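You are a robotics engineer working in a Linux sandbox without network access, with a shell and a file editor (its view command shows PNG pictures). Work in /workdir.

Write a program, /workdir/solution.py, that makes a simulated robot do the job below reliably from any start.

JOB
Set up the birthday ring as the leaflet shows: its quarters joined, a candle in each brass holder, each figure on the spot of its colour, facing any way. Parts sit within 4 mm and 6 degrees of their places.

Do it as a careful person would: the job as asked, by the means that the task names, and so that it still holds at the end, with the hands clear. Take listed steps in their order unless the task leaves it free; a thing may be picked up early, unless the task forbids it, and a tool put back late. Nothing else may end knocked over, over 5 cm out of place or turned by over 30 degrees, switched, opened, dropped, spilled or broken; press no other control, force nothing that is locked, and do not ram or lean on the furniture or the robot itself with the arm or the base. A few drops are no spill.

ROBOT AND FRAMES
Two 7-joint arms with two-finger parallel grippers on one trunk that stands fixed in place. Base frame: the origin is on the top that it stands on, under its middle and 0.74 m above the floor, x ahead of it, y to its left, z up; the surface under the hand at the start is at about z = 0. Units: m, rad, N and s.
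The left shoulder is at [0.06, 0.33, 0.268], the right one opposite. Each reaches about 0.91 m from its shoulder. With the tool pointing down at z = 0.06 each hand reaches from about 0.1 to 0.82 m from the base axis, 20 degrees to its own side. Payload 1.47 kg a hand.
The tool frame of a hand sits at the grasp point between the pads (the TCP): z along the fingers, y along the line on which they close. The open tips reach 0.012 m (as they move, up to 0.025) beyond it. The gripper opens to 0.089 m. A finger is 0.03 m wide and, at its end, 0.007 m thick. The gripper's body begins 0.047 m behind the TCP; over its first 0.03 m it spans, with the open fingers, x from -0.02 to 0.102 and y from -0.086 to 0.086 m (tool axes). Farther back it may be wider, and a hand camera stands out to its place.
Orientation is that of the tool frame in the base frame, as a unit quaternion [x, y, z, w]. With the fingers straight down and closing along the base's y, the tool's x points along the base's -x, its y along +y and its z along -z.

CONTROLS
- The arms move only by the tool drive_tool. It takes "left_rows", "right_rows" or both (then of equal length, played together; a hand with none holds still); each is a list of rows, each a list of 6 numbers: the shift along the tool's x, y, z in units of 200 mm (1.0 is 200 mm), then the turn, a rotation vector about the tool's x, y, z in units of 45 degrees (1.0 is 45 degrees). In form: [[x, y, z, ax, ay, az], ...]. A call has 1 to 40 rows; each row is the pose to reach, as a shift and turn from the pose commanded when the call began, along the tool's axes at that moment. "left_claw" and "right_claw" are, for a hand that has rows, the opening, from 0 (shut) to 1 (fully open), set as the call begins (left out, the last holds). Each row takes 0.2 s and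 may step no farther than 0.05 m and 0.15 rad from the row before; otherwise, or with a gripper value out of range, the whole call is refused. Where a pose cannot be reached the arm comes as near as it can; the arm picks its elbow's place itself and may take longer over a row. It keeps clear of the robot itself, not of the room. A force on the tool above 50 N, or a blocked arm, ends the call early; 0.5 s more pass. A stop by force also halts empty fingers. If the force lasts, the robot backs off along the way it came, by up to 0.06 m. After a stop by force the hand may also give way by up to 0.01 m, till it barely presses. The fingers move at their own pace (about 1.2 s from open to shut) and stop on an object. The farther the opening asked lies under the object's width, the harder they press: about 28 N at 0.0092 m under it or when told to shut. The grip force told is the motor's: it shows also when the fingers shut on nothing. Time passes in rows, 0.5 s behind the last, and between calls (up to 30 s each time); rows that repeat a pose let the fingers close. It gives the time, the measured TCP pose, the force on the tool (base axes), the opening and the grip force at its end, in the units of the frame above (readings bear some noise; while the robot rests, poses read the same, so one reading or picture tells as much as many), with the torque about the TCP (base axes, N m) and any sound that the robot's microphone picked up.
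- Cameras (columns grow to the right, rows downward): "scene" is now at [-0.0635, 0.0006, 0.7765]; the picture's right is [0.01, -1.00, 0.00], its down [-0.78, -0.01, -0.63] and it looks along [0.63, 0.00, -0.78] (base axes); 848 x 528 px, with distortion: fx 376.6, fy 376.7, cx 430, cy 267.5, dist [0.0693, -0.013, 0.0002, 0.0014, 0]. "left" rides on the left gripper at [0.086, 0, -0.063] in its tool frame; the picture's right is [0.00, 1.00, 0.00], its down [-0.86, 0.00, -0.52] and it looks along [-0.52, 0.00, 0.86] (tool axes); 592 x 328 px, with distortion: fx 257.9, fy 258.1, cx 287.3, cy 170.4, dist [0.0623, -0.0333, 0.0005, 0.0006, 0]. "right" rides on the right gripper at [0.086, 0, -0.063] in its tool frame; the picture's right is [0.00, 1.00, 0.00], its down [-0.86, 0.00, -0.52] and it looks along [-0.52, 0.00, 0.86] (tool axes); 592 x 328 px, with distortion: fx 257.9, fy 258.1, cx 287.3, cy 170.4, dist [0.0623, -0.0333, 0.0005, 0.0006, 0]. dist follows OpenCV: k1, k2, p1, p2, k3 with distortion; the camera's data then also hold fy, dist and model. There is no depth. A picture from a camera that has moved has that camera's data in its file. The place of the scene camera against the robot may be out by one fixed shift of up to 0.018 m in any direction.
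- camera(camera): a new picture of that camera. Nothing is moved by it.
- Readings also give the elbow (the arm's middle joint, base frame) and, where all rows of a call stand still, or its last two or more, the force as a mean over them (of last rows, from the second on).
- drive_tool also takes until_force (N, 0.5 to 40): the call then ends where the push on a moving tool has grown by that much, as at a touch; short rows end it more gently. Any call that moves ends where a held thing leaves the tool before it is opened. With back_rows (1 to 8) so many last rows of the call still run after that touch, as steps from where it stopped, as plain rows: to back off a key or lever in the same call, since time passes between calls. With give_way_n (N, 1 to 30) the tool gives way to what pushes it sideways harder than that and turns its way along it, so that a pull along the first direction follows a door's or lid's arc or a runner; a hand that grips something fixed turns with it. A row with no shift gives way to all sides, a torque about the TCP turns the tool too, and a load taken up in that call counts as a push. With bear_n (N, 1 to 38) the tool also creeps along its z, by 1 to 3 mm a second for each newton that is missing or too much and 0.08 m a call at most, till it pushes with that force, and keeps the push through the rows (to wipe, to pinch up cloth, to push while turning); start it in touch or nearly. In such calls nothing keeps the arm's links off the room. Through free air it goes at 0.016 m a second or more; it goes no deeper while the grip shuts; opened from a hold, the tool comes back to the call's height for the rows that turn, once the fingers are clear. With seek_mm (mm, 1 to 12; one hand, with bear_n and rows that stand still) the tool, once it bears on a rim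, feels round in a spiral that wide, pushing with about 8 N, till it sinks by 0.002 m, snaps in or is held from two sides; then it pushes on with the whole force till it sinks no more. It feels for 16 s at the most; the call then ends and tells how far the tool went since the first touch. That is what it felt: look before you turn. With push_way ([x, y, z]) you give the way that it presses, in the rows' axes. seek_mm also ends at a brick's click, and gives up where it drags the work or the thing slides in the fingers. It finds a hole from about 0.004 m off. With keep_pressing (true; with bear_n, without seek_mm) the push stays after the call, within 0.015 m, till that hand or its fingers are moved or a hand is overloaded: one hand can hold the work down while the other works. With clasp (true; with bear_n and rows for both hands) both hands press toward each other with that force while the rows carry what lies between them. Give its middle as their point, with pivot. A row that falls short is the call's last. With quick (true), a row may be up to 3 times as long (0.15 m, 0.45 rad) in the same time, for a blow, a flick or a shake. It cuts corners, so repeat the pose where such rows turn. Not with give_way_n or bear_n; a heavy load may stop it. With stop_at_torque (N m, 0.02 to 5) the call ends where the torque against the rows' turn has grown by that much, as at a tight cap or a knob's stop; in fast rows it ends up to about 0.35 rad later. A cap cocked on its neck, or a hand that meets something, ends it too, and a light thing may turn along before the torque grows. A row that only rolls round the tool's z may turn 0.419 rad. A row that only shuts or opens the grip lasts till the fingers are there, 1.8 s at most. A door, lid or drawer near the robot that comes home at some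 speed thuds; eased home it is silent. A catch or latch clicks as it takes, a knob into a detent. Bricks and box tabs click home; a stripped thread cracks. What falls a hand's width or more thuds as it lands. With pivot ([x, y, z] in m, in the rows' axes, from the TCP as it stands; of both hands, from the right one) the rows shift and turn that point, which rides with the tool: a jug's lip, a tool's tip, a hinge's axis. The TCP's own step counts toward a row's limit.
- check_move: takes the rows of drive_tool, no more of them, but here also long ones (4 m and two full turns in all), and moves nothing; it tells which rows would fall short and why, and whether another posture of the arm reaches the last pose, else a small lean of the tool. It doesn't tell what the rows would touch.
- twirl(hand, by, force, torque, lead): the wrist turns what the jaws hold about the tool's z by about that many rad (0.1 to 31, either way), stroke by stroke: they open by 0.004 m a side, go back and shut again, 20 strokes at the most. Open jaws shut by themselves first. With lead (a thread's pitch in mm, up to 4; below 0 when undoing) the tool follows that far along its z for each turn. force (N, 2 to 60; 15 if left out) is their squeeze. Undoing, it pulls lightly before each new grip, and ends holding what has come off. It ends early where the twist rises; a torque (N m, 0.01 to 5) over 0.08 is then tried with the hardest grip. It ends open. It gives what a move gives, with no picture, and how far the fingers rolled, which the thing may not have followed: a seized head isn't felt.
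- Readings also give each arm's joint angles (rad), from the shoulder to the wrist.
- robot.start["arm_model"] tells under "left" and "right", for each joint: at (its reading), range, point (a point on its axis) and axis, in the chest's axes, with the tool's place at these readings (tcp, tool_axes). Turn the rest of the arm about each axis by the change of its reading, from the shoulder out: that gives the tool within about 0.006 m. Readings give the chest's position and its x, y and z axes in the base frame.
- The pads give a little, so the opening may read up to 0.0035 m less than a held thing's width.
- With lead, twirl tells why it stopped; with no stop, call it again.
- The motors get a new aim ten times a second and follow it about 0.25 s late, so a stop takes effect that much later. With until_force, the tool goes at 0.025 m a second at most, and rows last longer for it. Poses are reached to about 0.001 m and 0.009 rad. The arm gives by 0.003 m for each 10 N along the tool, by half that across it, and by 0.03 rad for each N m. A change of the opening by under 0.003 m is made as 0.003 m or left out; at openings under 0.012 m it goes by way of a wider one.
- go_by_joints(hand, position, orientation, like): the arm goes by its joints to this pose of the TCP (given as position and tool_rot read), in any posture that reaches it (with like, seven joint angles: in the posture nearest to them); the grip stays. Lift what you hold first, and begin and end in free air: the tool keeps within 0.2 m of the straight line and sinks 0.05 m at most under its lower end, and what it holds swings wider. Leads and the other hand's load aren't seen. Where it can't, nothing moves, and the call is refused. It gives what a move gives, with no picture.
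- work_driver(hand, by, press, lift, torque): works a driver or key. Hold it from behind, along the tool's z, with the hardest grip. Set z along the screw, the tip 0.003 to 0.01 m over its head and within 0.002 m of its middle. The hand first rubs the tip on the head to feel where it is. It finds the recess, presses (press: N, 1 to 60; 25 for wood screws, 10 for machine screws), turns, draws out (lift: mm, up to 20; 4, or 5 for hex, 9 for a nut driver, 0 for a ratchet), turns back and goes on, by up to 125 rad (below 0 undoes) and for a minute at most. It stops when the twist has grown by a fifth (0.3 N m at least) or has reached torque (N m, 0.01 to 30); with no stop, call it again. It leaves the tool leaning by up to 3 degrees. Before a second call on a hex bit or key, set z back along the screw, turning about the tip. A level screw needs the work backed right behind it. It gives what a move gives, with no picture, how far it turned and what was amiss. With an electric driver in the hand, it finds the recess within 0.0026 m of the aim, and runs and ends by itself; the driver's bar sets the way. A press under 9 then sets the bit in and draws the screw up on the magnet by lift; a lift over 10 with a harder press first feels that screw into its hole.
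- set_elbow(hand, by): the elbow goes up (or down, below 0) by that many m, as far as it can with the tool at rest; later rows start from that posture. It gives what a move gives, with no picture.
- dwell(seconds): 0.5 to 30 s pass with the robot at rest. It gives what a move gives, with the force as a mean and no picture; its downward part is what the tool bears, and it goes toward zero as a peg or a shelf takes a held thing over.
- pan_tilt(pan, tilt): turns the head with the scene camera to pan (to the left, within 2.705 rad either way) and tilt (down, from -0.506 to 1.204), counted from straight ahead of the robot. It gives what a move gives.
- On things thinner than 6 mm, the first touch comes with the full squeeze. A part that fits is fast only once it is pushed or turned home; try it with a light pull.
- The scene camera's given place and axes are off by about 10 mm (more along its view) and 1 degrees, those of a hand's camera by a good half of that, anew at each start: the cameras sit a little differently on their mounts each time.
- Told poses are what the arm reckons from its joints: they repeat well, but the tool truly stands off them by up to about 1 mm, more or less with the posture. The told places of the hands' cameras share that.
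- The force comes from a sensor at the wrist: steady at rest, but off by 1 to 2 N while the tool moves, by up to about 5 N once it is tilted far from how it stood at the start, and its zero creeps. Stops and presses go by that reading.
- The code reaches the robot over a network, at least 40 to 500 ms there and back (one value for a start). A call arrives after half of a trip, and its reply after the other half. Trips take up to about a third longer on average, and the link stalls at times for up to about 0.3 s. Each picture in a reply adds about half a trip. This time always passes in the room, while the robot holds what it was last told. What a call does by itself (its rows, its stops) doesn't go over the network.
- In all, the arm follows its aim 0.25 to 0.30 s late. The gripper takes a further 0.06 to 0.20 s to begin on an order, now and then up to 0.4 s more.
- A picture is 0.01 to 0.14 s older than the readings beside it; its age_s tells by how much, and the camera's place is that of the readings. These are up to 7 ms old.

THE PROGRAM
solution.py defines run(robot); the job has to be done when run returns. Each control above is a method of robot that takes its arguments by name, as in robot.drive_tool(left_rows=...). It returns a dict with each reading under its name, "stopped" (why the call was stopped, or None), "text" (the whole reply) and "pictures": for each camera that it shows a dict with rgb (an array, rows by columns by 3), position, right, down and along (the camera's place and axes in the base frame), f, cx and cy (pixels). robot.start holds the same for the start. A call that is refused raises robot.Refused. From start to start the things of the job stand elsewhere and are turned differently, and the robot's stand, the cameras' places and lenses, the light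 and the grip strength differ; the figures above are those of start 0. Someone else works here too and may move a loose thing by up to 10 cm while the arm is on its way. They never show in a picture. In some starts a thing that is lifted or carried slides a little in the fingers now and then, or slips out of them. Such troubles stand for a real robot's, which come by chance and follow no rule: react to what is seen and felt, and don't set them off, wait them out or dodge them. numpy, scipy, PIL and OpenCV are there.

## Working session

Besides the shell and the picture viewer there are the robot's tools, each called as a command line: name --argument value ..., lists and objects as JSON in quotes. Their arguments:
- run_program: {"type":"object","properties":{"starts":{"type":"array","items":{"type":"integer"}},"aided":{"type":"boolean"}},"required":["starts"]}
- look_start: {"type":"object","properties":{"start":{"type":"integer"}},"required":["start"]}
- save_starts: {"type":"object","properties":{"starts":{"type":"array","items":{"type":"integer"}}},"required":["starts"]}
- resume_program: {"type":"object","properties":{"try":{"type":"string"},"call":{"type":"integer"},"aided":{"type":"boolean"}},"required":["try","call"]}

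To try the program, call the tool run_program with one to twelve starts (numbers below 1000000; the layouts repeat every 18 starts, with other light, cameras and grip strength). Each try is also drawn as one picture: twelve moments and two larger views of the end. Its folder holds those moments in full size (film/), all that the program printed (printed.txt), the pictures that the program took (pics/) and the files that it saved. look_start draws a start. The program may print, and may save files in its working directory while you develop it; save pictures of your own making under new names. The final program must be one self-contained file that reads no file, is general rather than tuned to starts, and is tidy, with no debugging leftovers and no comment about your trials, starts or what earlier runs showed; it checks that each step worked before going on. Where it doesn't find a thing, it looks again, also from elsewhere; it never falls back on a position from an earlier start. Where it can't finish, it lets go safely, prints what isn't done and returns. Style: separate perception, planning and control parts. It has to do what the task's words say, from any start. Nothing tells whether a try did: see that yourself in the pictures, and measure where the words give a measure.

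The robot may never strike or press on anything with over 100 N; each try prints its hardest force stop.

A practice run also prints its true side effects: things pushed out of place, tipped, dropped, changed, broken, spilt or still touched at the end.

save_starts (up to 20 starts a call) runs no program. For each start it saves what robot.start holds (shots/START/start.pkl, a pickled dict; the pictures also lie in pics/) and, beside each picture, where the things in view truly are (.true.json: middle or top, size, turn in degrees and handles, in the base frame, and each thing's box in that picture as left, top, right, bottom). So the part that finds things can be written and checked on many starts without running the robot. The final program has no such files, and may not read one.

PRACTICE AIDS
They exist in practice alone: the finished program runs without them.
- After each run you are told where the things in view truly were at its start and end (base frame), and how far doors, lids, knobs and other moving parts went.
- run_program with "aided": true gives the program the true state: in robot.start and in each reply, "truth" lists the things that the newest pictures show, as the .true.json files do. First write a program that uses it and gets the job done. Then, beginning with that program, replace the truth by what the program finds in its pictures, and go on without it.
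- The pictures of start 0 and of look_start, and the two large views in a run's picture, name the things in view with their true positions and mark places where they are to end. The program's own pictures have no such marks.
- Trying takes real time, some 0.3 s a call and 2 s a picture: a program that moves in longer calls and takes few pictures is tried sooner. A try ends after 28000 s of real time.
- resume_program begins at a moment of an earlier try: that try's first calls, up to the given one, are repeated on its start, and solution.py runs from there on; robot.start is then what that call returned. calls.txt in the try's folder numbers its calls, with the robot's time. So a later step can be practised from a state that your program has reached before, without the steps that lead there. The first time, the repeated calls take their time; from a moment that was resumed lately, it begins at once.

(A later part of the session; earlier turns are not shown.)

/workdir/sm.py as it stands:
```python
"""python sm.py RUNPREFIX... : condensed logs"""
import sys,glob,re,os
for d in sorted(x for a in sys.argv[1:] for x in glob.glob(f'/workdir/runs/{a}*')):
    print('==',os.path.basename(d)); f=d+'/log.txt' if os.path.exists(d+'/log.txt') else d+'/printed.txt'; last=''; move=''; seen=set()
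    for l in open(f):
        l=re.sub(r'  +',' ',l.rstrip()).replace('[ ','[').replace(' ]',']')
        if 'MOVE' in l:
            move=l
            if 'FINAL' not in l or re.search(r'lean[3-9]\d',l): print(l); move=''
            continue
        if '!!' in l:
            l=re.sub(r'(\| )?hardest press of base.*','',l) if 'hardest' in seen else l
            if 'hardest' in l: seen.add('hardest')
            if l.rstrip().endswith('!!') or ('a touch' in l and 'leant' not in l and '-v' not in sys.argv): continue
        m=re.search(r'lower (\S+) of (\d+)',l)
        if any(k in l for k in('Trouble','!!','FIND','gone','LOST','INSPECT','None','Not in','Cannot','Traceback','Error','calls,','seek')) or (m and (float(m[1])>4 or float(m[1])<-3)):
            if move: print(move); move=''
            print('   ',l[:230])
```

run_program --starts '[108,109,110,111,113,114,117,119,120,122,123,125]'

```text
start 108: the program ran to its end; ended at 878 s after 474 calls; force stops 0; side effects: none; picture: runs/026_start108/film.png
truly, at the start (base frame, m): blue ring quarter middle [0.49, -0.002, 0.01], turned -138.0 degrees; green ring quarter middle [0.677, -0.265, 0.019], turned 94.0 degrees; yellow ring quarter middle [0.482, -0.277, 0.019], turned 94.0 degrees; red ring quarter middle [0.579, -0.271, 0.019], turned 94.0 degrees; brass candle holder middle [0.657, 0.177, 0.021], turned 88.0 degrees; beeswax candle middle [0.435, 0.185, 0.05], turned 88.0 degrees; brass candle holder middle [0.714, 0.277, 0.015], turned -156.0 degrees; beeswax candle middle [0.438, 0.247, 0.05], turned 88.0 degrees; brass candle holder middle [0.544, 0.416, 0.015], turned 75.0 degrees; beeswax candle middle [0.44, 0.309, 0.05], turned 88.0 degrees; brass candle holder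 middle [0.686, 0.417, 0.015], turned -70.0 degrees; beeswax candle middle [0.442, 0.371, 0.05], turned 88.0 degrees; wooden number four middle [0.512, 0.244, 0.042], turned 88.0 degrees; wooden sailing boat middle [0.711, 0.228, 0.036], turned 83.0 degrees; wooden fish middle [0.516, 0.368, 0.032], turned 88.0 degrees; wooden lighthouse middle [0.478, 0.415, 0.038], turned -149.0 degrees
truly, at the end (base frame, m): blue ring quarter middle [0.587, 0.051, 0.01], turned -59.0 degrees; green ring quarter middle [0.553, -0.083, 0.01], turned -150.0 degrees; yellow ring quarter middle [0.418, -0.047, 0.01], turned 120.0 degrees; red ring quarter middle [0.453, 0.086, 0.01], turned 30.0 degrees; brass candle holder middle [0.598, 0.057, 0.022], turned 130.0 degrees; beeswax candle middle [0.599, 0.057, 0.067], turned 87.0 degrees; brass candle holder middle [0.447, 0.097, 0.022], turned 154.0 degrees; beeswax candle middle [0.448, 0.096, 0.067], turned 75.0 degrees; brass candle holder middle [0.407, -0.053, 0.022], turned 114.0 degrees; beeswax candle middle [0.407, -0.053, 0.067], turned 56.0 degrees; brass candle holder middle [0.559, -0.094, 0.022], turned -127.0 degrees; beeswax candle middle [0.559, -0.093, 0.067], turned 30.0 degrees; wooden number four middle [0.448, -0.093, 0.043], turned 135.0 degrees; wooden sailing boat middle [0.599, -0.053, 0.043], turned 150.0 degrees; wooden fish middle [0.503, -0.108, 0.033], turned 135.0 degrees; wooden lighthouse middle [0.556, 0.097, 0.045], turned 30.0 degrees
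The birthday ring is set up.
475 calls, 141 pictures, 1780s real, cpu 70s

start 109: the program ran to its end; ended at 966 s after 548 calls; force stops 0; side effects: none; picture: runs/026_start109/film.png
truly, at the start (base frame, m): blue ring quarter middle [0.452, -0.045, 0.01], turned 170.0 degrees; green ring quarter middle [0.594, -0.271, 0.019], turned 101.0 degrees; yellow ring quarter middle [0.38, -0.249, 0.019], turned 92.0 degrees; red ring quarter middle [0.477, -0.246, 0.019], turned 92.0 degrees; brass candle holder middle [0.637, 0.153, 0.015], turned -154.0 degrees; beeswax candle middle [0.399, 0.192, 0.05], turned 90.0 degrees; brass candle holder middle [0.666, 0.328, 0.015], turned -11.0 degrees; beeswax candle middle [0.399, 0.254, 0.05], turned 90.0 degrees; brass candle holder middle [0.621, 0.316, 0.021], turned 90.0 degrees; beeswax candle middle [0.399, 0.316, 0.05], turned 90.0 degrees; brass candle holder middle [0.621, 0.378, 0.021], turned 90.0 degrees; beeswax candle middle [0.399, 0.378, 0.05], turned 90.0 degrees; wooden number four middle [0.473, 0.254, 0.042], turned 90.0 degrees; wooden sailing boat middle [0.532, 0.094, 0.009], turned 11.0 degrees; wooden fish middle [0.473, 0.378, 0.032], turned 90.0 degrees; wooden lighthouse middle [0.547, 0.316, 0.044], turned 90.0 degrees
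truly, at the end (base frame, m): blue ring quarter middle [0.525, 0.085, 0.01], turned -45.0 degrees; green ring quarter middle [0.526, -0.053, 0.01], turned -135.0 degrees; yellow ring quarter middle [0.388, -0.054, 0.01], turned 135.0 degrees; red ring quarter middle [0.387, 0.085, 0.01], turned 45.0 degrees; brass candle holder middle [0.378, 0.094, 0.022], turned -112.0 degrees; beeswax candle middle [0.378, 0.094, 0.067], turned 90.0 degrees; brass candle holder middle [0.535, -0.062, 0.022], turned -68.0 degrees; beeswax candle middle [0.535, 0.093, 0.067], turned 70.0 degrees; brass candle holder middle [0.535, 0.093, 0.022], turned 125.0 degrees; beeswax candle middle [0.536, -0.062, 0.067], turned 57.0 degrees; brass candle holder middle [0.379, -0.063, 0.022], turned -28.0 degrees; beeswax candle middle [0.379, -0.063, 0.067], turned 75.0 degrees; wooden number four middle [0.429, -0.091, 0.043], turned 136.0 degrees; wooden sailing boat middle [0.564, -0.013, 0.043], turned 150.0 degrees; wooden fish middle [0.486, -0.09, 0.033], turned 135.0 degrees; wooden lighthouse middle [0.486, 0.122, 0.045], turned 150.0 degrees
Trouble: the blue is not where it was.
The birthday ring is set up.
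549 calls, 167 pictures, 1963s real, cpu 71s

start 110: the program ran to its end; ended at 888 s after 469 calls; force stops 0; side effects: none; picture: runs/026_start110/film.png
truly, at the start (base frame, m): blue ring quarter middle [0.488, 0.021, 0.01], turned -170.0 degrees; green ring quarter middle [0.674, -0.217, 0.019], turned 116.0 degrees; yellow ring quarter middle [0.447, -0.283, 0.019], turned 91.0 degrees; red ring quarter middle [0.544, -0.282, 0.019], turned 91.0 degrees; brass candle holder middle [0.659, 0.196, 0.021], turned 89.0 degrees; beeswax candle middle [0.438, 0.2, 0.05], turned 89.0 degrees; brass candle holder middle [0.661, 0.258, 0.021], turned 89.0 degrees; beeswax candle middle [0.439, 0.262, 0.05], turned 89.0 degrees; brass candle holder middle [0.662, 0.32, 0.021], turned 89.0 degrees; beeswax candle middle [0.44, 0.324, 0.05], turned 89.0 degrees; brass candle holder middle [0.717, 0.341, 0.015], turned -53.0 degrees; beeswax candle middle [0.441, 0.386, 0.05], turned 89.0 degrees; wooden number four middle [0.513, 0.26, 0.042], turned 89.0 degrees; wooden sailing boat middle [0.585, 0.197, 0.042], turned 89.0 degrees; wooden fish middle [0.515, 0.384, 0.032], turned 89.0 degrees; wooden lighthouse middle [0.708, 0.256, 0.038], turned 180.0 degrees
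truly, at the end (base frame, m): blue ring quarter middle [0.59, -0.002, 0.01], turned -90.0 degrees; green ring quarter middle [0.493, -0.1, 0.01], turned -180.0 degrees; yellow ring quarter middle [0.395, -0.004, 0.01], turned 91.0 degrees; red ring quarter middle [0.492, 0.095, 0.01], turned 0.0 degrees; brass candle holder middle [0.494, -0.113, 0.022], turned 28.0 degrees; beeswax candle middle [0.494, -0.113, 0.067], turned 59.0 degrees; brass candle holder middle [0.493, 0.107, 0.022], turned 28.0 degrees; beeswax candle middle [0.384, -0.004, 0.067], turned 55.0 degrees; brass candle holder middle [0.383, -0.004, 0.022], turned 68.0 degrees; beeswax candle middle [0.604, -0.003, 0.067], turned 53.0 degrees; brass candle holder middle [0.603, -0.002, 0.022], turned -82.0 degrees; beeswax candle middle [0.493, 0.107, 0.067], turned 98.0 degrees; wooden number four middle [0.399, -0.059, 0.043], turned 136.0 degrees; wooden sailing boat middle [0.548, -0.097, 0.043], turned 135.0 degrees; wooden fish middle [0.438, -0.099, 0.033], turned 135.0 degrees; wooden lighthouse middle [0.587, 0.053, 0.045], turned 151.0 degrees
The birthday ring is set up.
470 calls, 142 pictures, 1819s real, cpu 65s

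start 111: the program ran to its end; ended at 1164 s after 578 calls; force stops 0; side effects: none; picture: runs/026_start111/film.png
truly, at the start (base frame, m): blue ring quarter middle [0.487, 0.004, 0.01], turned -39.0 degrees; green ring quarter middle [0.716, -0.167, 0.019], turned -108.0 degrees; yellow ring quarter middle [0.455, -0.204, 0.019], turned 89.0 degrees; red ring quarter middle [0.56, -0.278, 0.019], turned 88.0 degrees; brass candle holder middle [0.658, 0.169, 0.021], turned 91.0 degrees; beeswax candle middle [0.436, 0.166, 0.05], turned 91.0 degrees; brass candle holder middle [0.657, 0.231, 0.021], turned 91.0 degrees; beeswax candle middle [0.435, 0.228, 0.05], turned 91.0 degrees; brass candle holder middle [0.712, 0.414, 0.015], turned -152.0 degrees; beeswax candle middle [0.434, 0.29, 0.05], turned 91.0 degrees; brass candle holder middle [0.712, 0.353, 0.015], turned -84.0 degrees; beeswax candle middle [0.433, 0.352, 0.05], turned 91.0 degrees; wooden number four middle [0.509, 0.229, 0.042], turned 91.0 degrees; wooden sailing boat middle [0.584, 0.168, 0.042], turned 91.0 degrees; wooden fish middle [0.507, 0.353, 0.032], turned 91.0 degrees; wooden lighthouse middle [0.582, 0.292, 0.044], turned 91.0 degrees
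truly, at the end (base frame, m): blue ring quarter middle [0.538, 0.069, 0.01], turned -31.0 degrees; green ring quarter middle [0.574, -0.066, 0.01], turned -120.0 degrees; yellow ring quarter middle [0.441, -0.101, 0.01], turned 149.0 degrees; red ring quarter middle [0.405, 0.034, 0.01], turned 60.0 degrees; brass candle holder middle [0.435, -0.112, 0.022], turned 6.0 degrees; beeswax candle middle [0.546, 0.079, 0.067], turned 81.0 degrees; brass candle holder middle [0.585, -0.073, 0.022], turned 84.0 degrees; beeswax candle middle [0.395, 0.04, 0.067], turned 64.0 degrees; brass candle holder middle [0.546, 0.079, 0.022], turned 144.0 degrees; beeswax candle middle [0.435, -0.112, 0.067], turned 49.0 degrees; brass candle holder middle [0.395, 0.04, 0.022], turned -113.0 degrees; beeswax candle middle [0.585, -0.073, 0.067], turned 38.0 degrees; wooden number four middle [0.49, -0.127, 0.043], turned 134.0 degrees; wooden sailing boat middle [0.599, -0.017, 0.043], turned 150.0 degrees; wooden fish middle [0.545, -0.113, 0.033], turned 135.0 degrees; wooden lighthouse middle [0.49, 0.095, 0.045], turned 149.0 degrees
Trouble: the holder is not where it was.
Trouble: there is no free way for the left hand.
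Trouble: the left hand was stopped on its way.
Trouble: the tree does not sit in the fingers as it should.
The birthday ring is set up.
579 calls, 172 pictures, 2283s real, cpu 74s

start 113: the program ran to its end; ended at 1006 s after 534 calls; force stops 0; side effects: none; picture: runs/026_start113/film.png
truly, at the start (base frame, m): blue ring quarter middle [0.474, 0.0, 0.01], turned 3.0 degrees; green ring quarter middle [0.68, -0.323, 0.019], turned -86.0 degrees; yellow ring quarter middle [0.476, -0.289, 0.019], turned 91.0 degrees; red ring quarter middle [0.574, -0.288, 0.019], turned 91.0 degrees; brass candle holder middle [0.716, 0.379, 0.015], turned 73.0 degrees; beeswax candle middle [0.449, 0.192, 0.05], turned 90.0 degrees; brass candle holder middle [0.419, 0.414, 0.015], turned 63.0 degrees; beeswax candle middle [0.449, 0.254, 0.05], turned 90.0 degrees; brass candle holder middle [0.484, 0.154, 0.015], turned -76.0 degrees; beeswax candle middle [0.449, 0.316, 0.05], turned 90.0 degrees; brass candle holder middle [0.671, 0.378, 0.021], turned 90.0 degrees; beeswax candle middle [0.449, 0.378, 0.05], turned 90.0 degrees; wooden number four middle [0.523, 0.254, 0.042], turned 90.0 degrees; wooden sailing boat middle [0.597, 0.192, 0.042], turned 90.0 degrees; wooden fish middle [0.523, 0.378, 0.032], turned 90.0 degrees; wooden lighthouse middle [0.597, 0.316, 0.044], turned 90.0 degrees
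truly, at the end (base frame, m): blue ring quarter middle [0.554, 0.068, 0.01], turned -45.0 degrees; green ring quarter middle [0.554, -0.07, 0.01], turned -135.0 degrees; yellow ring quarter middle [0.416, -0.069, 0.01], turned 135.0 degrees; red ring quarter middle [0.416, 0.068, 0.01], turned 45.0 degrees; brass candle holder middle [0.563, -0.079, 0.022], turned 22.0 degrees; beeswax candle middle [0.564, 0.077, 0.067], turned 75.0 degrees; brass candle holder middle [0.407, -0.078, 0.022], turned -22.0 degrees; beeswax candle middle [0.407, -0.078, 0.067], turned 51.0 degrees; brass candle holder middle [0.564, 0.077, 0.022], turned 56.0 degrees; beeswax candle middle [0.563, -0.079, 0.067], turned 40.0 degrees; brass candle holder middle [0.408, 0.077, 0.022], turned 46.0 degrees; beeswax candle middle [0.408, 0.077, 0.067], turned 91.0 degrees; wooden number four middle [0.457, -0.107, 0.043], turned 135.0 degrees; wooden sailing boat middle [0.591, -0.03, 0.043], turned 150.0 degrees; wooden fish middle [0.513, -0.107, 0.033], turned 135.0 degrees; wooden lighthouse middle [0.514, 0.106, 0.045], turned 150.0 degrees
Trouble: the blue slipped out of the fingers.
Trouble: the holder has shifted too far in the fingers.
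The birthday ring is set up.
535 calls, 160 pictures, 2100s real, cpu 80s

start 114: the program ran to its end; ended at 1054 s after 501 calls; force stops 0; side effects: none; picture: runs/026_start114/film.png
truly, at the start (base frame, m): blue ring quarter middle [0.429, -0.02, 0.01], turned -104.0 degrees; green ring quarter middle [0.696, -0.157, 0.019], turned 79.0 degrees; yellow ring quarter middle [0.462, -0.275, 0.019], turned 90.0 degrees; red ring quarter middle [0.646, -0.345, 0.019], turned -164.0 degrees; brass candle holder middle [0.671, 0.192, 0.021], turned 90.0 degrees; beeswax candle middle [0.449, 0.192, 0.05], turned 90.0 degrees; brass candle holder middle [0.641, 0.139, 0.01], turned 173.0 degrees; beeswax candle middle [0.449, 0.254, 0.05], turned 90.0 degrees; brass candle holder middle [0.711, 0.381, 0.015], turned -139.0 degrees; beeswax candle middle [0.449, 0.316, 0.05], turned 90.0 degrees; brass candle holder middle [0.715, 0.193, 0.015], turned 70.0 degrees; beeswax candle middle [0.449, 0.378, 0.05], turned 90.0 degrees; wooden number four middle [0.523, 0.254, 0.042], turned 90.0 degrees; wooden sailing boat middle [0.471, 0.11, 0.009], turned 1.0 degrees; wooden fish middle [0.523, 0.378, 0.032], turned 90.0 degrees; wooden lighthouse middle [0.597, 0.316, 0.044], turned 90.0 degrees
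truly, at the end (base frame, m): blue ring quarter middle [0.585, 0.002, 0.01], turned -89.0 degrees; green ring quarter middle [0.488, -0.097, 0.01], turned -179.0 degrees; yellow ring quarter middle [0.39, -0.001, 0.01], turned 91.0 degrees; red ring quarter middle [0.485, 0.099, 0.01], turned 1.0 degrees; brass candle holder middle [0.378, -0.001, 0.022], turned 86.0 degrees; beeswax candle middle [0.378, -0.001, 0.067], turned 72.0 degrees; brass candle holder middle [0.598, 0.001, 0.022], turned -81.0 degrees; beeswax candle middle [0.489, -0.111, 0.067], turned 50.0 degrees; brass candle holder middle [0.485, 0.111, 0.022], turned 147.0 degrees; beeswax candle middle [0.598, 0.001, 0.067], turned 69.0 degrees; brass candle holder middle [0.489, -0.11, 0.022], turned 33.0 degrees; beeswax candle middle [0.485, 0.111, 0.067], turned 89.0 degrees; wooden number four middle [0.393, -0.056, 0.043], turned 136.0 degrees; wooden sailing boat middle [0.543, -0.094, 0.043], turned 31.0 degrees; wooden fish middle [0.433, -0.096, 0.033], turned 136.0 degrees; wooden lighthouse middle [0.582, 0.057, 0.045], turned 150.0 degrees
The birthday ring is set up.
502 calls, 149 pictures, 2093s real, cpu 66s

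start 117: the program ran to its end; ended at 970 s after 499 calls; force stops 0; side effects: none; picture: runs/026_start117/film.png
truly, at the start (base frame, m): blue ring quarter middle [0.435, -0.007, 0.01], turned 27.0 degrees; green ring quarter middle [0.72, -0.24, 0.017], turned -86.0 degrees; yellow ring quarter middle [0.431, -0.218, 0.019], turned -130.0 degrees; red ring quarter middle [0.594, -0.219, 0.019], turned 104.0 degrees; brass candle holder middle [0.715, 0.163, 0.015], turned -78.0 degrees; beeswax candle middle [0.449, 0.192, 0.05], turned 90.0 degrees; brass candle holder middle [0.715, 0.298, 0.015], turned -176.0 degrees; beeswax candle middle [0.449, 0.254, 0.05], turned 90.0 degrees; brass candle holder middle [0.715, 0.23, 0.015], turned -82.0 degrees; beeswax candle middle [0.449, 0.316, 0.05], turned 90.0 degrees; brass candle holder middle [0.451, 0.414, 0.015], turned 95.0 degrees; beeswax candle middle [0.449, 0.378, 0.05], turned 90.0 degrees; wooden number four middle [0.523, 0.254, 0.042], turned 90.0 degrees; wooden sailing boat middle [0.597, 0.192, 0.042], turned 90.0 degrees; wooden fish middle [0.554, 0.417, 0.026], turned 104.0 degrees; wooden lighthouse middle [0.714, 0.338, 0.038], turned 165.0 degrees
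truly, at the end (base frame, m): blue ring quarter middle [0.554, 0.054, 0.01], turned -60.0 degrees; green ring quarter middle [0.518, -0.079, 0.01], turned -151.0 degrees; yellow ring quarter middle [0.384, -0.042, 0.01], turned 120.0 degrees; red ring quarter middle [0.421, 0.09, 0.01], turned 29.0 degrees; brass candle holder middle [0.524, -0.089, 0.022], turned -113.0 degrees; beeswax candle middle [0.566, 0.06, 0.067], turned 75.0 degrees; brass candle holder middle [0.566, 0.06, 0.022], turned 172.0 degrees; beeswax candle middle [0.415, 0.101, 0.067], turned 70.0 degrees; brass candle holder middle [0.415, 0.102, 0.022], turned -113.0 degrees; beeswax candle middle [0.374, -0.049, 0.067], turned 49.0 degrees; brass candle holder middle [0.373, -0.049, 0.022], turned 177.0 degrees; beeswax candle middle [0.524, -0.089, 0.067], turned 80.0 degrees; wooden number four middle [0.413, -0.089, 0.043], turned 135.0 degrees; wooden sailing boat middle [0.565, -0.05, 0.043], turned 150.0 degrees; wooden fish middle [0.469, -0.104, 0.033], turned 60.0 degrees; wooden lighthouse middle [0.525, 0.1, 0.045], turned 150.0 degrees
The birthday ring is set up.
500 calls, 146 pictures, 2011s real, cpu 68s

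start 119: the program ran to its end; ended at 985 s after 503 calls; force stops 0; side effects: none; picture: runs/026_start119/film.png
truly, at the start (base frame, m): blue ring quarter middle [0.471, 0.018, 0.01], turned 81.0 degrees; green ring quarter middle [0.683, -0.235, 0.019], turned 91.0 degrees; yellow ring quarter middle [0.449, -0.279, 0.019], turned 89.0 degrees; red ring quarter middle [0.547, -0.281, 0.019], turned 89.0 degrees; brass candle holder middle [0.647, 0.137, 0.01], turned 169.0 degrees; beeswax candle middle [0.449, 0.192, 0.05], turned 90.0 degrees; brass candle holder middle [0.716, 0.227, 0.015], turned 14.0 degrees; beeswax candle middle [0.449, 0.254, 0.05], turned 90.0 degrees; brass candle holder middle [0.701, 0.418, 0.015], turned 0.0 degrees; beeswax candle middle [0.449, 0.316, 0.05], turned 90.0 degrees; brass candle holder middle [0.607, 0.419, 0.015], turned -120.0 degrees; beeswax candle middle [0.449, 0.378, 0.05], turned 90.0 degrees; wooden number four middle [0.406, 0.418, 0.036], turned 130.0 degrees; wooden sailing boat middle [0.713, 0.176, 0.036], turned -92.0 degrees; wooden fish middle [0.523, 0.378, 0.032], turned 90.0 degrees; wooden lighthouse middle [0.716, 0.328, 0.038], turned -114.0 degrees
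truly, at the end (base frame, m): blue ring quarter middle [0.597, 0.006, 0.01], turned -90.0 degrees; green ring quarter middle [0.499, -0.092, 0.01], turned 180.0 degrees; yellow ring quarter middle [0.401, 0.007, 0.01], turned 90.0 degrees; red ring quarter middle [0.498, 0.104, 0.01], turned 0.0 degrees; brass candle holder middle [0.609, 0.007, 0.022], turned -106.0 degrees; beeswax candle middle [0.5, -0.104, 0.067], turned 62.0 degrees; brass candle holder middle [0.388, 0.006, 0.022], turned -55.0 degrees; beeswax candle middle [0.388, 0.007, 0.067], turned 57.0 degrees; brass candle holder middle [0.499, -0.105, 0.022], turned -158.0 degrees; beeswax candle middle [0.498, 0.116, 0.067], turned 69.0 degrees; brass candle holder middle [0.499, 0.116, 0.022], turned -107.0 degrees; beeswax candle middle [0.609, 0.006, 0.067], turned 94.0 degrees; wooden number four middle [0.402, -0.048, 0.043], turned 120.0 degrees; wooden sailing boat middle [0.554, -0.09, 0.043], turned -46.0 degrees; wooden fish middle [0.444, -0.089, 0.033], turned 134.0 degrees; wooden lighthouse middle [0.594, 0.061, 0.045], turned 150.0 degrees
The birthday ring is set up.
504 calls, 150 pictures, 2019s real, cpu 67s

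start 120: the program ran to its end; ended at 857 s after 476 calls; force stops 0; side effects: none; picture: runs/026_start120/film.png
truly, at the start (base frame, m): blue ring quarter middle [0.45, 0.081, 0.01], turned 176.0 degrees; green ring quarter middle [0.662, -0.154, 0.019], turned -88.0 degrees; yellow ring quarter middle [0.372, -0.258, 0.019], turned -70.0 degrees; red ring quarter middle [0.524, -0.183, 0.019], turned -82.0 degrees; brass candle holder middle [0.665, 0.402, 0.015], turned 82.0 degrees; beeswax candle middle [0.399, 0.192, 0.05], turned 90.0 degrees; brass candle holder middle [0.621, 0.254, 0.021], turned 90.0 degrees; beeswax candle middle [0.399, 0.254, 0.05], turned 90.0 degrees; brass candle holder middle [0.621, 0.316, 0.021], turned 90.0 degrees; beeswax candle middle [0.399, 0.316, 0.05], turned 90.0 degrees; brass candle holder middle [0.621, 0.378, 0.021], turned 90.0 degrees; beeswax candle middle [0.399, 0.378, 0.05], turned 90.0 degrees; wooden number four middle [0.357, 0.415, 0.036], turned -100.0 degrees; wooden sailing boat middle [0.664, 0.154, 0.036], turned 145.0 degrees; wooden fish middle [0.473, 0.378, 0.032], turned 90.0 degrees; wooden lighthouse middle [0.547, 0.316, 0.044], turned 90.0 degrees
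truly, at the end (base frame, m): blue ring quarter middle [0.561, 0.026, 0.01], turned -75.0 degrees; green ring quarter middle [0.492, -0.093, 0.01], turned -165.0 degrees; yellow ring quarter middle [0.372, -0.024, 0.01], turned 105.0 degrees; red ring quarter middle [0.441, 0.095, 0.01], turned 15.0 degrees; brass candle holder middle [0.573, 0.029, 0.022], turned 68.0 degrees; beeswax candle middle [0.439, 0.107, 0.067], turned 76.0 degrees; brass candle holder middle [0.496, -0.106, 0.022], turned 45.0 degrees; beeswax candle middle [0.496, -0.106, 0.067], turned 57.0 degrees; brass candle holder middle [0.439, 0.107, 0.022], turned 43.0 degrees; beeswax candle middle [0.361, -0.027, 0.067], turned 55.0 degrees; brass candle holder middle [0.361, -0.027, 0.022], turned 91.0 degrees; beeswax candle middle [0.574, 0.029, 0.067], turned 90.0 degrees; wooden number four middle [0.389, -0.076, 0.043], turned -45.0 degrees; wooden sailing boat middle [0.544, -0.077, 0.043], turned 135.0 degrees; wooden fish middle [0.439, -0.105, 0.033], turned 135.0 degrees; wooden lighthouse middle [0.545, 0.078, 0.045], turned 150.0 degrees
The birthday ring is set up.
477 calls, 142 pictures, 1774s real, cpu 64s

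start 122: the program ran to its end; ended at 941 s after 488 calls; force stops 0; side effects: none; picture: runs/026_start122/film.png
truly, at the start (base frame, m): blue ring quarter middle [0.454, 0.036, 0.01], turned -139.0 degrees; green ring quarter middle [0.652, -0.28, 0.019], turned 86.0 degrees; yellow ring quarter middle [0.427, -0.228, 0.019], turned -117.0 degrees; red ring quarter middle [0.555, -0.274, 0.019], turned 86.0 degrees; brass candle holder middle [0.713, 0.236, 0.015], turned 119.0 degrees; beeswax candle middle [0.449, 0.192, 0.05], turned 90.0 degrees; brass candle holder middle [0.716, 0.285, 0.015], turned -143.0 degrees; beeswax candle middle [0.449, 0.254, 0.05], turned 90.0 degrees; brass candle holder middle [0.671, 0.316, 0.021], turned 90.0 degrees; beeswax candle middle [0.449, 0.316, 0.05], turned 90.0 degrees; brass candle holder middle [0.715, 0.406, 0.015], turned 44.0 degrees; beeswax candle middle [0.449, 0.378, 0.05], turned 90.0 degrees; wooden number four middle [0.523, 0.254, 0.042], turned 90.0 degrees; wooden sailing boat middle [0.597, 0.192, 0.042], turned 90.0 degrees; wooden fish middle [0.523, 0.378, 0.032], turned 90.0 degrees; wooden lighthouse middle [0.597, 0.316, 0.044], turned 90.0 degrees
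truly, at the end (base frame, m): blue ring quarter middle [0.587, 0.024, 0.01], turned -75.0 degrees; green ring quarter middle [0.52, -0.096, 0.01], turned -165.0 degrees; yellow ring quarter middle [0.4, -0.028, 0.01], turned 105.0 degrees; red ring quarter middle [0.468, 0.093, 0.01], turned 16.0 degrees; brass candle holder middle [0.6, 0.027, 0.022], turned 83.0 degrees; beeswax candle middle [0.465, 0.104, 0.067], turned 86.0 degrees; brass candle holder middle [0.465, 0.104, 0.022], turned -166.0 degrees; beeswax candle middle [0.6, 0.027, 0.067], turned 73.0 degrees; brass candle holder middle [0.388, -0.03, 0.022], turned 98.0 degrees; beeswax candle middle [0.388, -0.03, 0.067], turned 43.0 degrees; brass candle holder middle [0.523, -0.108, 0.022], turned -38.0 degrees; beeswax candle middle [0.524, -0.108, 0.067], turned 80.0 degrees; wooden number four middle [0.418, -0.08, 0.043], turned 135.0 degrees; wooden sailing boat middle [0.572, -0.079, 0.043], turned 135.0 degrees; wooden fish middle [0.465, -0.108, 0.033], turned 135.0 degrees; wooden lighthouse middle [0.57, 0.077, 0.045], turned 150.0 degrees
Trouble: the green is not where it was.
Trouble: the candle is not where it was.
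The birthday ring is set up.
489 calls, 149 pictures, 1928s real, cpu 66s

start 123: the program ran to its end; ended at 940 s after 522 calls; force stops 0; side effects: none; picture: runs/026_start123/film.png
truly, at the start (base frame, m): blue ring quarter middle [0.473, -0.002, 0.01], turned -127.0 degrees; green ring quarter middle [0.669, -0.277, 0.019], turned 91.0 degrees; yellow ring quarter middle [0.474, -0.28, 0.019], turned 91.0 degrees; red ring quarter middle [0.562, -0.224, 0.019], turned -90.0 degrees; brass candle holder middle [0.671, 0.192, 0.021], turned 90.0 degrees; beeswax candle middle [0.449, 0.192, 0.05], turned 90.0 degrees; brass candle holder middle [0.671, 0.254, 0.021], turned 90.0 degrees; beeswax candle middle [0.449, 0.254, 0.05], turned 90.0 degrees; brass candle holder middle [0.671, 0.316, 0.021], turned 90.0 degrees; beeswax candle middle [0.449, 0.316, 0.05], turned 90.0 degrees; brass candle holder middle [0.641, 0.414, 0.015], turned -74.0 degrees; beeswax candle middle [0.449, 0.378, 0.05], turned 90.0 degrees; wooden number four middle [0.716, 0.222, 0.036], turned 109.0 degrees; wooden sailing boat middle [0.597, 0.192, 0.042], turned 90.0 degrees; wooden fish middle [0.443, 0.418, 0.026], turned -176.0 degrees; wooden lighthouse middle [0.597, 0.316, 0.044], turned 90.0 degrees
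truly, at the end (base frame, m): blue ring quarter middle [0.58, 0.022, 0.01], turned -75.0 degrees; green ring quarter middle [0.512, -0.098, 0.01], turned -165.0 degrees; yellow ring quarter middle [0.392, -0.029, 0.01], turned 105.0 degrees; red ring quarter middle [0.461, 0.091, 0.01], turned 15.0 degrees; brass candle holder middle [0.458, 0.102, 0.022], turned 53.0 degrees; beeswax candle middle [0.593, 0.025, 0.067], turned 71.0 degrees; brass candle holder middle [0.515, -0.11, 0.022], turned 42.0 degrees; beeswax candle middle [0.458, 0.103, 0.067], turned 73.0 degrees; brass candle holder middle [0.593, 0.025, 0.022], turned 82.0 degrees; beeswax candle middle [0.38, -0.032, 0.067], turned 32.0 degrees; brass candle holder middle [0.38, -0.032, 0.022], turned 23.0 degrees; beeswax candle middle [0.515, -0.11, 0.067], turned 86.0 degrees; wooden number four middle [0.408, -0.081, 0.043], turned 135.0 degrees; wooden sailing boat middle [0.564, -0.082, 0.043], turned 135.0 degrees; wooden fish middle [0.457, -0.11, 0.033], turned 165.0 degrees; wooden lighthouse middle [0.564, 0.074, 0.045], turned 150.0 degrees
Trouble: the red slipped out of the fingers.
The birthday ring is set up.
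523 calls, 162 pictures, 1873s real, cpu 73s

start 125: the program ran to its end; ended at 896 s after 474 calls; force stops 0; side effects: none; picture: runs/026_start125/film.png
truly, at the start (base frame, m): blue ring quarter middle [0.476, 0.047, 0.01], turned -155.0 degrees; green ring quarter middle [0.668, -0.151, 0.018], turned 63.0 degrees; yellow ring quarter middle [0.442, -0.273, 0.019], turned 89.0 degrees; red ring quarter middle [0.54, -0.275, 0.019], turned 89.0 degrees; brass candle holder middle [0.671, 0.192, 0.021], turned 90.0 degrees; beeswax candle middle [0.449, 0.192, 0.05], turned 90.0 degrees; brass candle holder middle [0.711, 0.31, 0.015], turned -22.0 degrees; beeswax candle middle [0.449, 0.254, 0.05], turned 90.0 degrees; brass candle holder middle [0.715, 0.208, 0.015], turned -46.0 degrees; beeswax candle middle [0.449, 0.316, 0.05], turned 90.0 degrees; brass candle holder middle [0.712, 0.374, 0.015], turned -31.0 degrees; beeswax candle middle [0.449, 0.378, 0.05], turned 90.0 degrees; wooden number four middle [0.473, 0.152, 0.036], turned -167.0 degrees; wooden sailing boat middle [0.597, 0.192, 0.042], turned 90.0 degrees; wooden fish middle [0.523, 0.378, 0.032], turned 90.0 degrees; wooden lighthouse middle [0.404, 0.396, 0.038], turned 131.0 degrees
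truly, at the end (base frame, m): blue ring quarter middle [0.582, 0.047, 0.01], turned -60.0 degrees; green ring quarter middle [0.547, -0.087, 0.01], turned -150.0 degrees; yellow ring quarter middle [0.414, -0.052, 0.01], turned 120.0 degrees; red ring quarter middle [0.449, 0.082, 0.01], turned 30.0 degrees; brass candle holder middle [0.593, 0.053, 0.022], turned 116.0 degrees; beeswax candle middle [0.593, 0.053, 0.067], turned 84.0 degrees; brass candle holder middle [0.443, 0.092, 0.022], turned -52.0 degrees; beeswax candle middle [0.443, 0.092, 0.067], turned 72.0 degrees; brass candle holder middle [0.553, -0.098, 0.022], turned -67.0 degrees; beeswax candle middle [0.554, -0.098, 0.067], turned 48.0 degrees; brass candle holder middle [0.402, -0.058, 0.022], turned -66.0 degrees; beeswax candle middle [0.403, -0.058, 0.067], turned 73.0 degrees; wooden number four middle [0.444, -0.099, 0.043], turned 135.0 degrees; wooden sailing boat middle [0.593, -0.057, 0.043], turned 151.0 degrees; wooden fish middle [0.498, -0.113, 0.033], turned 135.0 degrees; wooden lighthouse middle [0.553, 0.094, 0.045], turned 150.0 degrees
Trouble: the yellow is not where it was.
The birthday ring is set up.
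475 calls, 142 pictures, 1809s real, cpu 67s
```

```bash
cd /workdir && ls runs/026_start108 runs/026_start108/film && python sm.py 026 | cut -c1-220 | head -150
```

```text
runs/026_start108:
calls.txt
film
film.png
log.txt
pics
printed.txt
rec.pkl
snaps.pkl
solution.py

runs/026_start108/film:
00_0s.png
01_24s.png
02_63s.png
03_114s.png
04_150s.png
05_215s.png
06_272s.png
07_386s.png
08_478s.png
09_595s.png
10_818s.png
11_878s.png
== 026_start108
    [61] FIND 17 views 139s
[195] MOVE holder l c6.0 (g0.6 p3.5 r0.1) w21 [0.544 0.415 0.044] az-40 lean31 -> [0.408 -0.054 0.05] az-0 lean30 FINAL t=350
    [203] held None
[268] MOVE candle l c0.5 (g0.0 p0.1 r0.0) w12 [0.442 0.37 0.071] az13 lean0 -> [0.664 0.362 0.073] az-2 lean0 tilt0 t=494
[287] MOVE lighthouse l c4.6 (g0.0 p1.6 r0.0) w12 [0.471 0.411 0.053] az-149 lean40 -> [0.564 0.101 0.059] az30 lean40 FINAL t=532
[330] MOVE four l c0.2 (g0.0 p0.0 r0.0) w12 [0.511 0.244 0.062] az-92 lean1 -> [0.447 -0.094 0.062] az-45 lean0 FINAL t=610
    [331] sweep l 1/1 2.9s [0.37 0.05 -0.19 2.2 0.04 0.89 -1.45] (0.6 -0.0 0.1)(-0.2 -0.2 -0.0) !! joints off 0.19
[383] MOVE candle l c0.0 (g0.0 p0.0 r0.0) w12 [0.437 0.246 0.071] az-17 lean0 -> [0.446 0.097 0.088] az-30 lean0 FINAL t=713
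    [394] sweep l 1/1 1.9s [0.35 -0.01 0.18 2.19 0. 0.96 0.02] (0.3 1.3 -0.4)(0.0 0.1 0.0) !! joints off 0.19
[440] MOVE candle l c0.0 (g0.0 p0.0 r0.0) w12 [0.665 0.362 0.073] az-2 lean0 -> [0.558 -0.094 0.088] az-45 lean0 FINAL t=818
    [458] INSPECT
    475 calls, 141 pictures, 1780s real, cpu 70s
== 026_start109
    [63] FIND 17 views 154s quarter board:0.18
    [95] FIND 14 views 1s quarter board:0.89@[0.478 -0.246 0.005]/0
[95] MOVE boat r c6.3 (g2.4 p0.1 r0.0) w40 [0.533 0.092 0.028] az100 lean55 -> [0.62 0.061 0.036] az-90 lean40 tilt0 t=145
[115] MOVE heart r c8.0 (g2.9 p1.2 r0.0) w38 [0.449 0.092 0.029] az67 lean47 -> [0.626 -0.081 0.056] az-75 lean50 tilt0 t=186
[141] MOVE blue r c0.3 (g0.0 p0.0 r0.0) w50 [0.451 -0.056 0.026] az-10 lean0 -> [0.534 0.093 0.027] az135 lean0 FINAL t=226
    [147] refit blue LOST
    [147] gone [('blue', array([0.452, -0.044, 0.01]))]
    Trouble: the blue is not where it was.
    [157] FIND 4 views 1s blue:0.94@[0.505 -0.067 0.01]/0
[216] MOVE yellow r c0.6 (g0.0 p0.1 r0.1) w50 [0.369 -0.249 0.036] az92 lean0 -> [0.38 -0.061 0.026] az135 lean0 FINAL t=354
    [227] sweep r 1/1 1.3s [0.53 -0.01 0.17 2.39 0. 0.76 -1.67] (0.5 0.7 -0.3)(-0.0 -0.1 0.1) !! joints off 0.17
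    [232] !! draw off at 18.3 False (0.0 0.0 0.0) (-0.4 0.0 -1.2)
    [232] lower 18.3 of 20 gap 0.0511 off (0.7 0.1)
[349] MOVE tree l c2.4 (g0.0 p0.6 r0.0) w12 [0.546 0.415 0.054] az-37 lean30 -> [0.569 0.049 0.061] az30 lean30 FINAL t=595
[384] MOVE house l c0.2 (g0.0 p0.0 r0.0) w12 [0.547 0.254 0.062] az-89 lean0 -> [0.351 -0.014 0.062] az-44 lean0 FINAL t=662
    [395] sweep l 1/2 3.4s [0.56 0.03 0.31 2.23 -0.01 0.89 0.1] (-0.2 -0.3 0.0)(0.1 -0.0 -0.2) !! joints off 0.31
[439] MOVE fish l c0.7 (g0.0 p0.5 r0.0) w12 [0.473 0.378 0.062] az-90 lean1 -> [0.487 -0.09 0.062] az-45 lean0 FINAL t=764
    [441] sweep l 1/2 4.1s [0.14 -0.05 -0.14 2.39 -0. 0.82 -1.56] (0.1 0.4 -0.4)(-0.1 -0.1 0.2) !! joints off 0.19
[515] MOVE candle l c0.0 (g0.0 p0.0 r0.0) w12 [0.399 0.192 0.072] az-26 lean0 -> [0.379 0.094 0.088] az-30 lean0 FINAL t=910
    [532] INSPECT
    549 calls, 167 pictures, 1963s real, cpu 71s
== 026_start110
    [64] FIND 17 views 146s
[64] MOVE house l c6.5 (g2.4 p0.3 r0.0) w37 [0.496 0.089 0.028] az60 lean45 -> [0.63 0.083 0.046] az-120 lean50 tilt0 t=93
[399] MOVE candle l c0.0 (g0.0 p0.0 r0.0) w12 [0.438 0.262 0.071] az-7 lean0 -> [0.383 -0.003 0.088] az-44 lean0 FINAL t=752
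    [410] sweep l 1/1 1.6s [0.48 0.04 0.32 2.13 -0.02 0.98 0.04] (-0.9 -1.2 0.2)(0.1 0.2 -0.1) !! joints off 0.32
[435] MOVE candle l c0.6 (g0.0 p0.2 r0.0) w12 [0.442 0.385 0.07] az-38 lean10 -> [0.493 0.107 0.088] az-29 lean10 FINAL t=824
    [453] INSPECT
    470 calls, 142 pictures, 1819s real, cpu 65s
== 026_start111
    [61] FIND 17 views 132s
[161] MOVE holder l c0.3 (g0.0 p0.1 r0.1) w21 [0.71 0.414 0.042] az11 lean1 -> [0.592 -0.068 0.047] az-30 lean0 FINAL t=311
    [166] refit holder LOST
    [166] gone [('holder', array([0.711, 0.414, 0.015]))]
    Trouble: the holder is not where it was.
    [176] FIND 4 views 1s holder:0.81@[0.732 0.36 0.01]/75
[211] MOVE holder l c5.5 (g0.0 p1.7 r0.0) w21 [0.731 0.373 0.031] az93 lean15 -> [0.626 0.092 0.032] az30 lean60 tilt0 t=416
    [211] !! draw back left [0.443 -0.107 0.143] az-105 lean0
    [212] !! draw back left [0.434 -0.095 0.174] az-105 lean0
    [213] !! draw back left [0.425 -0.084 0.204] az-105 lean1
    Trouble: there is no free way for the left hand.
[223] MOVE holder l c6.6 (g1.2 p0.6 r1.2) w21 [0.725 0.368 0.036] az-94 lean28 -> [0.517 -0.22 0.038] az180 lean50 tilt0 t=437
[266] MOVE star l c1.0 (g0.0 p0.0 r0.0) w12 [0.507 0.29 0.062] az-89 lean0 -> [0.442 0.083 0.062] az-30 lean0 FINAL t=524
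    [279] sweep l 1/1 2.9s [0.3 0.04 0.27 2.21 -0.01 0.89 0.06] (-0.7 -0.5 0.2)(0.0 0.1 -0.2) !! joints off 0.27
[303] MOVE tree l c2.7 (g0.0 p0.8 r0.0) w12 [0.61 0.412 0.054] az-35 lean30 -> [0.597 0.046 0.06] az45 lean30 FINAL t=604
    [313] !! the left upper arm leant on something, up to 15 N
    Trouble: the left hand was stopped on its way.
[332] MOVE tree r c0.8 (g0.0 p0.0 r0.0) w12 [0.484 -0.22 0.065] az16 lean0 -> [0.593 0.042 0.062] az30 lean0 FINAL t=660
    [335] sweep r 1/1 139.5s [0.01 -0.02 0.24 2.26 0.01 0.9 -0.03] (0.8 -1.3 -0.4)(0.1 0.0 -0.2) !! joints off 0.25
    [351] lower 5.8 of 14 gap 0.0117 off (0.2 0.2)
    [355] held None
    Trouble: the tree does not sit in the fingers as it should.
    [361] held None
    [364] lower 12.1 of 0 gap 0.0117 off (0.4 0.1)
[470] MOVE fish l c0.2 (g0.0 p0.0 r0.0) w12 [0.506 0.352 0.062] az-89 lean1 -> [0.545 -0.113 0.062] az-44 lean0 FINAL t=941
    [472] sweep l 1/2 4.7s [0.22 0.02 -0.27 2.23 0.01 0.9 -1.61] (-0.3 0.4 -0.2)(-0.2 -0.2 0.3) !! joints off 0.27
[489] MOVE candle l c0.0 (g0.0 p0.0 r0.0) w12 [0.435 0.227 0.071] az-18 lean0 -> [0.394 0.039 0.087] az-45 lean0 FINAL t=980
    [500] sweep l 1/1 1.6s [0.47 -0.04 0.24 2.22 0.01 0.96 -0.07] (-0.7 -0.7 0.4)(-0.0 -0.1 -0.1) !! joints off 0.25
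[543] MOVE candle l c0.1 (g0.0 p0.0 r0.0) w12 [0.432 0.35 0.071] az9 lean0 -> [0.584 -0.072 0.088] az-44 lean0 FINAL t=1095
    [562] INSPECT
    579 calls, 172 pictures, 2283s real, cpu 74s
== 026_start113
    [63] FIND 17 views 147s
[63] MOVE blue l c0.2 (g0.0 p0.0 r0.0) w50 [0.473 0.011 0.027] az3 lean0 -> [0.562 0.078 0.027] az-45 lean0 FINAL t=102
    [74] !! stopped in row 2 (left hand): the held thing left the tool; the commanded pose is now the measured one
    Trouble: the blue slipped out of the fingers.
    [83] FIND 4 views 1s blue:0.96@[0.473 0. 0.01]/0
[143] MOVE yellow r c0.6 (g0.0 p0.1 r0.1) w50 [0.464 -0.289 0.036] az91 lean0 -> [0.407 -0.08 0.026] az135 lean0 FINAL t=268
    [154] sweep r 1/1 1.4s [0.41 0.02 0.22 2.35 -0.01 0.77 -1.72] (-0.8 2.3 0.2)(-0.0 -0.1 -0.1) !! joints off 0.22
[183] MOVE holder l c1.1 (g0.0 p0.9 r0.2) w21 [0.671 0.378 0.048] az8 lean0 -> [0.407 0.077 0.047] az-30 lean0 FINAL t=342
    [194] sweep l 1/2 3.3s [0.46 -0.01 0.18 2.32 0. 0.83 0.11] (0.2 0.2 -0.0)(0.2 -0.1 -0.1) !! joints off 0.18
[218] MOVE candle l c1.2 (g0.0 p0.3 r0.0) w12 [0.449 0.378 0.072] az-31 lean0 -> [0.671 0.315 0.073] az-0 lean0 tilt0 t=415
[238] MOVE holder l c3.7 (g0.0 p1.5 r0.3) w21 [0.424 0.405 0.039] az-64 lean29 -> [0.403 -0.088 0.045] az-120 lean30 FINAL t=454
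    [261] lower 6.1 of 14 gap 0.0209 off (-2.3 0.0)
    Trouble: the holder has shifted too far in the fingers.
[301] MOVE star l c0.2 (g0.0 p0.0 r0.0) w12 [0.523 0.316 0.062] az-90 lean0 -> [0.457 0.105 0.062] az-30 lean0 FINAL t=562
    [303] sweep l 1/2 4.1s [0.2 0.07 -0.17 2.18 0.01 0.89 -1.55] (-0.4 -0.1 -0.2)(-0.0 -0.0 0.0) !! joints off 0.17
[391] MOVE four l c0.2 (g0.0 p0.0 r0.0) w12 [0.523 0.255 0.062] az-90 lean1 -> [0.456 -0.107 0.062] az-45 lean0 FINAL t=738
    [392] sweep l 1/1 3.0s [0.32 0.09 -0.17 2.16 0.03 0.9 -1.43] (-0.1 0.2 0.0)(0.1 0.1 -0.2) !! joints off 0.17
[409] MOVE heart l c0.2 (g0.0 p0.0 r0.0) w12 [0.523 0.192 0.062] az-90 lean0 -> [0.379 0.027 0.062] az-45 lean0 FINAL t=772
    [420] sweep l 1/1 2.3s [0.54 -0. 0.22 2.26 -0. 0.88 -0.02] (-0.3 -0.5 0.2)(0.1 -0.1 0.0) !! joints off 0.23
[481] MOVE candle l c0.0 (g0.0 p0.0 r0.0) w12 [0.671 0.315 0.073] az-0 lean0 -> [0.407 0.077 0.088] az-31 lean0 FINAL t=911
    [493] sweep l 1/2 3.3s [0.46 -0.08 0.16 2.26 0.01 0.96 0.08] (0.1 0.9 -0.5)(0.1 0.1 -0.2) !! joints off 0.17
[500] MOVE candle l c0.0 (g0.0 p0.0 r0.0) w12 [0.449 0.316 0.071] az4 lean0 -> [0.562 -0.079 0.088] az-46 lean0 FINAL t=946
    [518] INSPECT
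    535 calls, 160 pictures, 2100s real, cpu 80s
== 026_start114
    [62] FIND 17 views 154s lighthouse:0.71
[62] MOVE holder l c2.8 (g0.0 p0.2 r0.0) w21 [0.638 0.124 0.03] az-100 lean25 -> [0.626 0.104 0.035] az-15 lean50 tilt0 t=91
[82] MOVE boat l c7.1 (g2.4 p0.1 r0.4) w40 [0.472 0.112 0.029] az90 lean45 -> [0.575 -0.201 0.042] az105 lean50 tilt0 t=163
[145] MOVE green r c0.7 (g0.0 p0.1 r0.0) w50 [0.686 -0.152 0.035] az79 lean5 -> [0.486 -0.108 0.027] az179 lean0 FINAL t=291
    [161] !! draw off at 19.0 False (0.0 0.0 0.0) (-0.1 0.3 -0.3)
    [161] lower 19.0 of 20 gap 0.0512 off (-0.3 0.1)
    [166] !! stopped in row 2 (right hand): it sank and bears again, or is held from two sides; the commanded pose is now the measured one
    [166] press seek_mm (0.8 -1.1 -8.5) 3.6deg F(-0.7 0.5 0.8)
    [167] !! draw off at 10.8 False (0.0 0.0 0.0) (0.4 0.2 2.9)
    [167] lower 10.8 of 20 gap 0.0512 off (0.6 -2.0)
[268] MOVE star l c0.2 (g0.0 p0.0 r0.0) w12 [0.524 0.317 0.062] az-90 lean0 -> [0.543 0.096 0.062] az-29 lean0 FINAL t=548
    [269] sweep l 1/1 2.5s [0.19 0.06 -0.17 2.18 0.01 0.9 -1.55] (0.0 1.2 0.6)(-0.1 0.0 0.1) !! joints off 0.17
[343] MOVE house l c0.2 (g0.0 p0.0 r0.0) w12 [0.597 0.255 0.062] az-90 lean0 -> [0.392 0.054 0.062] az-45 lean0 FINAL t=713
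    [354] sweep l 1/2 3.5s [0.5 -0.04 0.2 2.3 0.01 0.88 -0.09] (-0.5 0.0 0.0)(-0.0 -0.1 -0.2) !! joints off 0.20
[432] MOVE candle l c0.0 (g0.0 p0.0 r0.0) w12 [0.45 0.193 0.072] az-27 lean0 -> [0.378 0. 0.088] az-45 lean0 FINAL t=906
    [443] sweep l 1/1 2.4s [0.55 0.01 0.26 2.16 0. 0.97 0.03] (0.8 1.4 -0.1)(-0.1 0.0 0.0) !! joints off 0.26
[467] MOVE candle l c0.0 (g0.0 p0.0 r0.0) w12 [0.45 0.317 0.072] az-9 lean0 -> [0.598 0.003 0.088] az-29 lean0 FINAL t=984
    [485] INSPECT
    502 calls, 149 pictures, 2093s real, cpu 66s
== 026_start117
    [51] sweep l 1/1 2.7s [0.52 -0.02 -0.15 2.19 -0. 0.97 -1.2] (0.6 -0.6 -0.1)(0.0 -0.2 -0.2) !! joints off 0.15
    [64] FIND 17 views 136s
[105] MOVE green r c9.4 (g2.6 p3.7 r1.2) w52 [0.718 -0.303 0.034] az61 lean27 -> [0.503 -0.288 0.035] az4 lean30 tilt0 t=202
[147] MOVE yellow r c0.6 (g0.0 p0.2 r0.1) w50 [0.44 -0.226 0.036] az50 lean1 -> [0.373 -0.051 0.027] az-60 lean0 FINAL t=278
    [158] sweep r 1/2 4.5s [0.43 -0.01 0.3 2.38 0. 0.76 1.77] (-0.0 0.0 -0.2)(0.1 0.1 0.1) !! joints off 0.30
[225] MOVE candle l c1.0 (g0.0 p0.1 r0.0) w12 [0.448 0.378 0.073] az-38 lean0 -> [0.67 0.191 0.073] az-15 lean0 tilt0 t=427
[245] MOVE holder l c5.0 (g0.6 p1.7 r0.1) w21 [0.451 0.41 0.044] az-82 lean37 -> [0.378 -0.05 0.049] az-0 lean40 FINAL t=469
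[267] MOVE star l c0.2 (g0.0 p0.0 r0.0) w12 [0.522 0.315 0.062] az-90 lean0 -> [0.469 0.114 0.062] az-30 lean0 FINAL t=512
    [279] sweep l 1/1 2.7s [0.29 0.07 0.19 2.18 -0.01 0.9 -0.04] (-0.2 -0.3 -0.1)(-0.1 0.1 -0.3) !! joints off 0.19
[340] MOVE house l c0.2 (g0.0 p0.0 r0.0) w12 [0.596 0.253 0.062] az-90 lean0 -> [0.359 0.005 0.062] az-45 lean0 FINAL t=660
    [351] sweep l 1/2 3.4s [0.58 -0. 0.24 2.27 -0. 0.88 0.03] (-0.6 -0.3 0.1)(0.0 -0.3 -0.1) !! joints off 0.25
[393] MOVE fish l c2.1 (g0.0 p0.1 r0.0) w12 [0.555 0.411 0.054] az-75 lean30 -> [0.465 -0.11 0.06] az-121 lean30 FINAL t=768
[464] MOVE candle l c0.0 (g0.0 p0.0 r0.0) w12 [0.448 0.315 0.072] az-4 lean0 -> [0.372 -0.049 0.088] az-45 lean0 FINAL t=906
    [483] INSPECT
    500 calls, 146 pictures, 2011s real, cpu 68s
== 026_start119
    [61] FIND 17 views 138s
[61] MOVE holder l c3.1 (g0.0 p0.1 r0.0) w21 [0.646 0.125 0.031] az-90 lean15 -> [0.626 0.092 0.032] az30 lean60 tilt0 t=82
[143] MOVE yellow r c0.6 (g0.0 p0.2 r0.1) w50 [0.437 -0.279 0.035] az89 lean0 -> [0.388 0.006 0.027] az90 lean0 FINAL t=269
    [158] !! draw off at 19.0 False (0.0 0.0 0.0) (0.3 -0.6 0.0)
    [158] lower 19.0 of 20 gap 0.0511 off (1.0 1.1)
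    [163] !! stopped in row 2 (right hand): it sank and bears again, or is held from two sides; the commanded pose is now the measured one
    [163] press seek_mm (0.0 -0.2 -7.0) 3.7deg F(0.1 0.0 1.8)
    [164] !! draw off at 10.7 False (0.0 0.0 0.0) (-0.5 0.7 4.1)
    [164] lower 10.7 of 20 gap 0.0511 off (0.1 0.1)
    [170] !! draw off at 19.2 False (0.0 0.0 0.0) (0.5 -0.5 -0.8)
    [170] lower 19.2 of 20 gap 0.0511 off (-0.5 0.6)
[198] MOVE holder l c2.2 (g0.6 p0.8 r0.4) w21 [0.721 0.23 0.043] az23 lean9 -> [0.392 0.002 0.049] az-45 lean10 FINAL t=365
    [209] sweep l 1/2 3.3s [0.58 -0. 0.2 2.35 0. 0.62 -0.] (0.6 -0.3 0.4)(0.2 0.2 0.1) !! joints off 0.20
```

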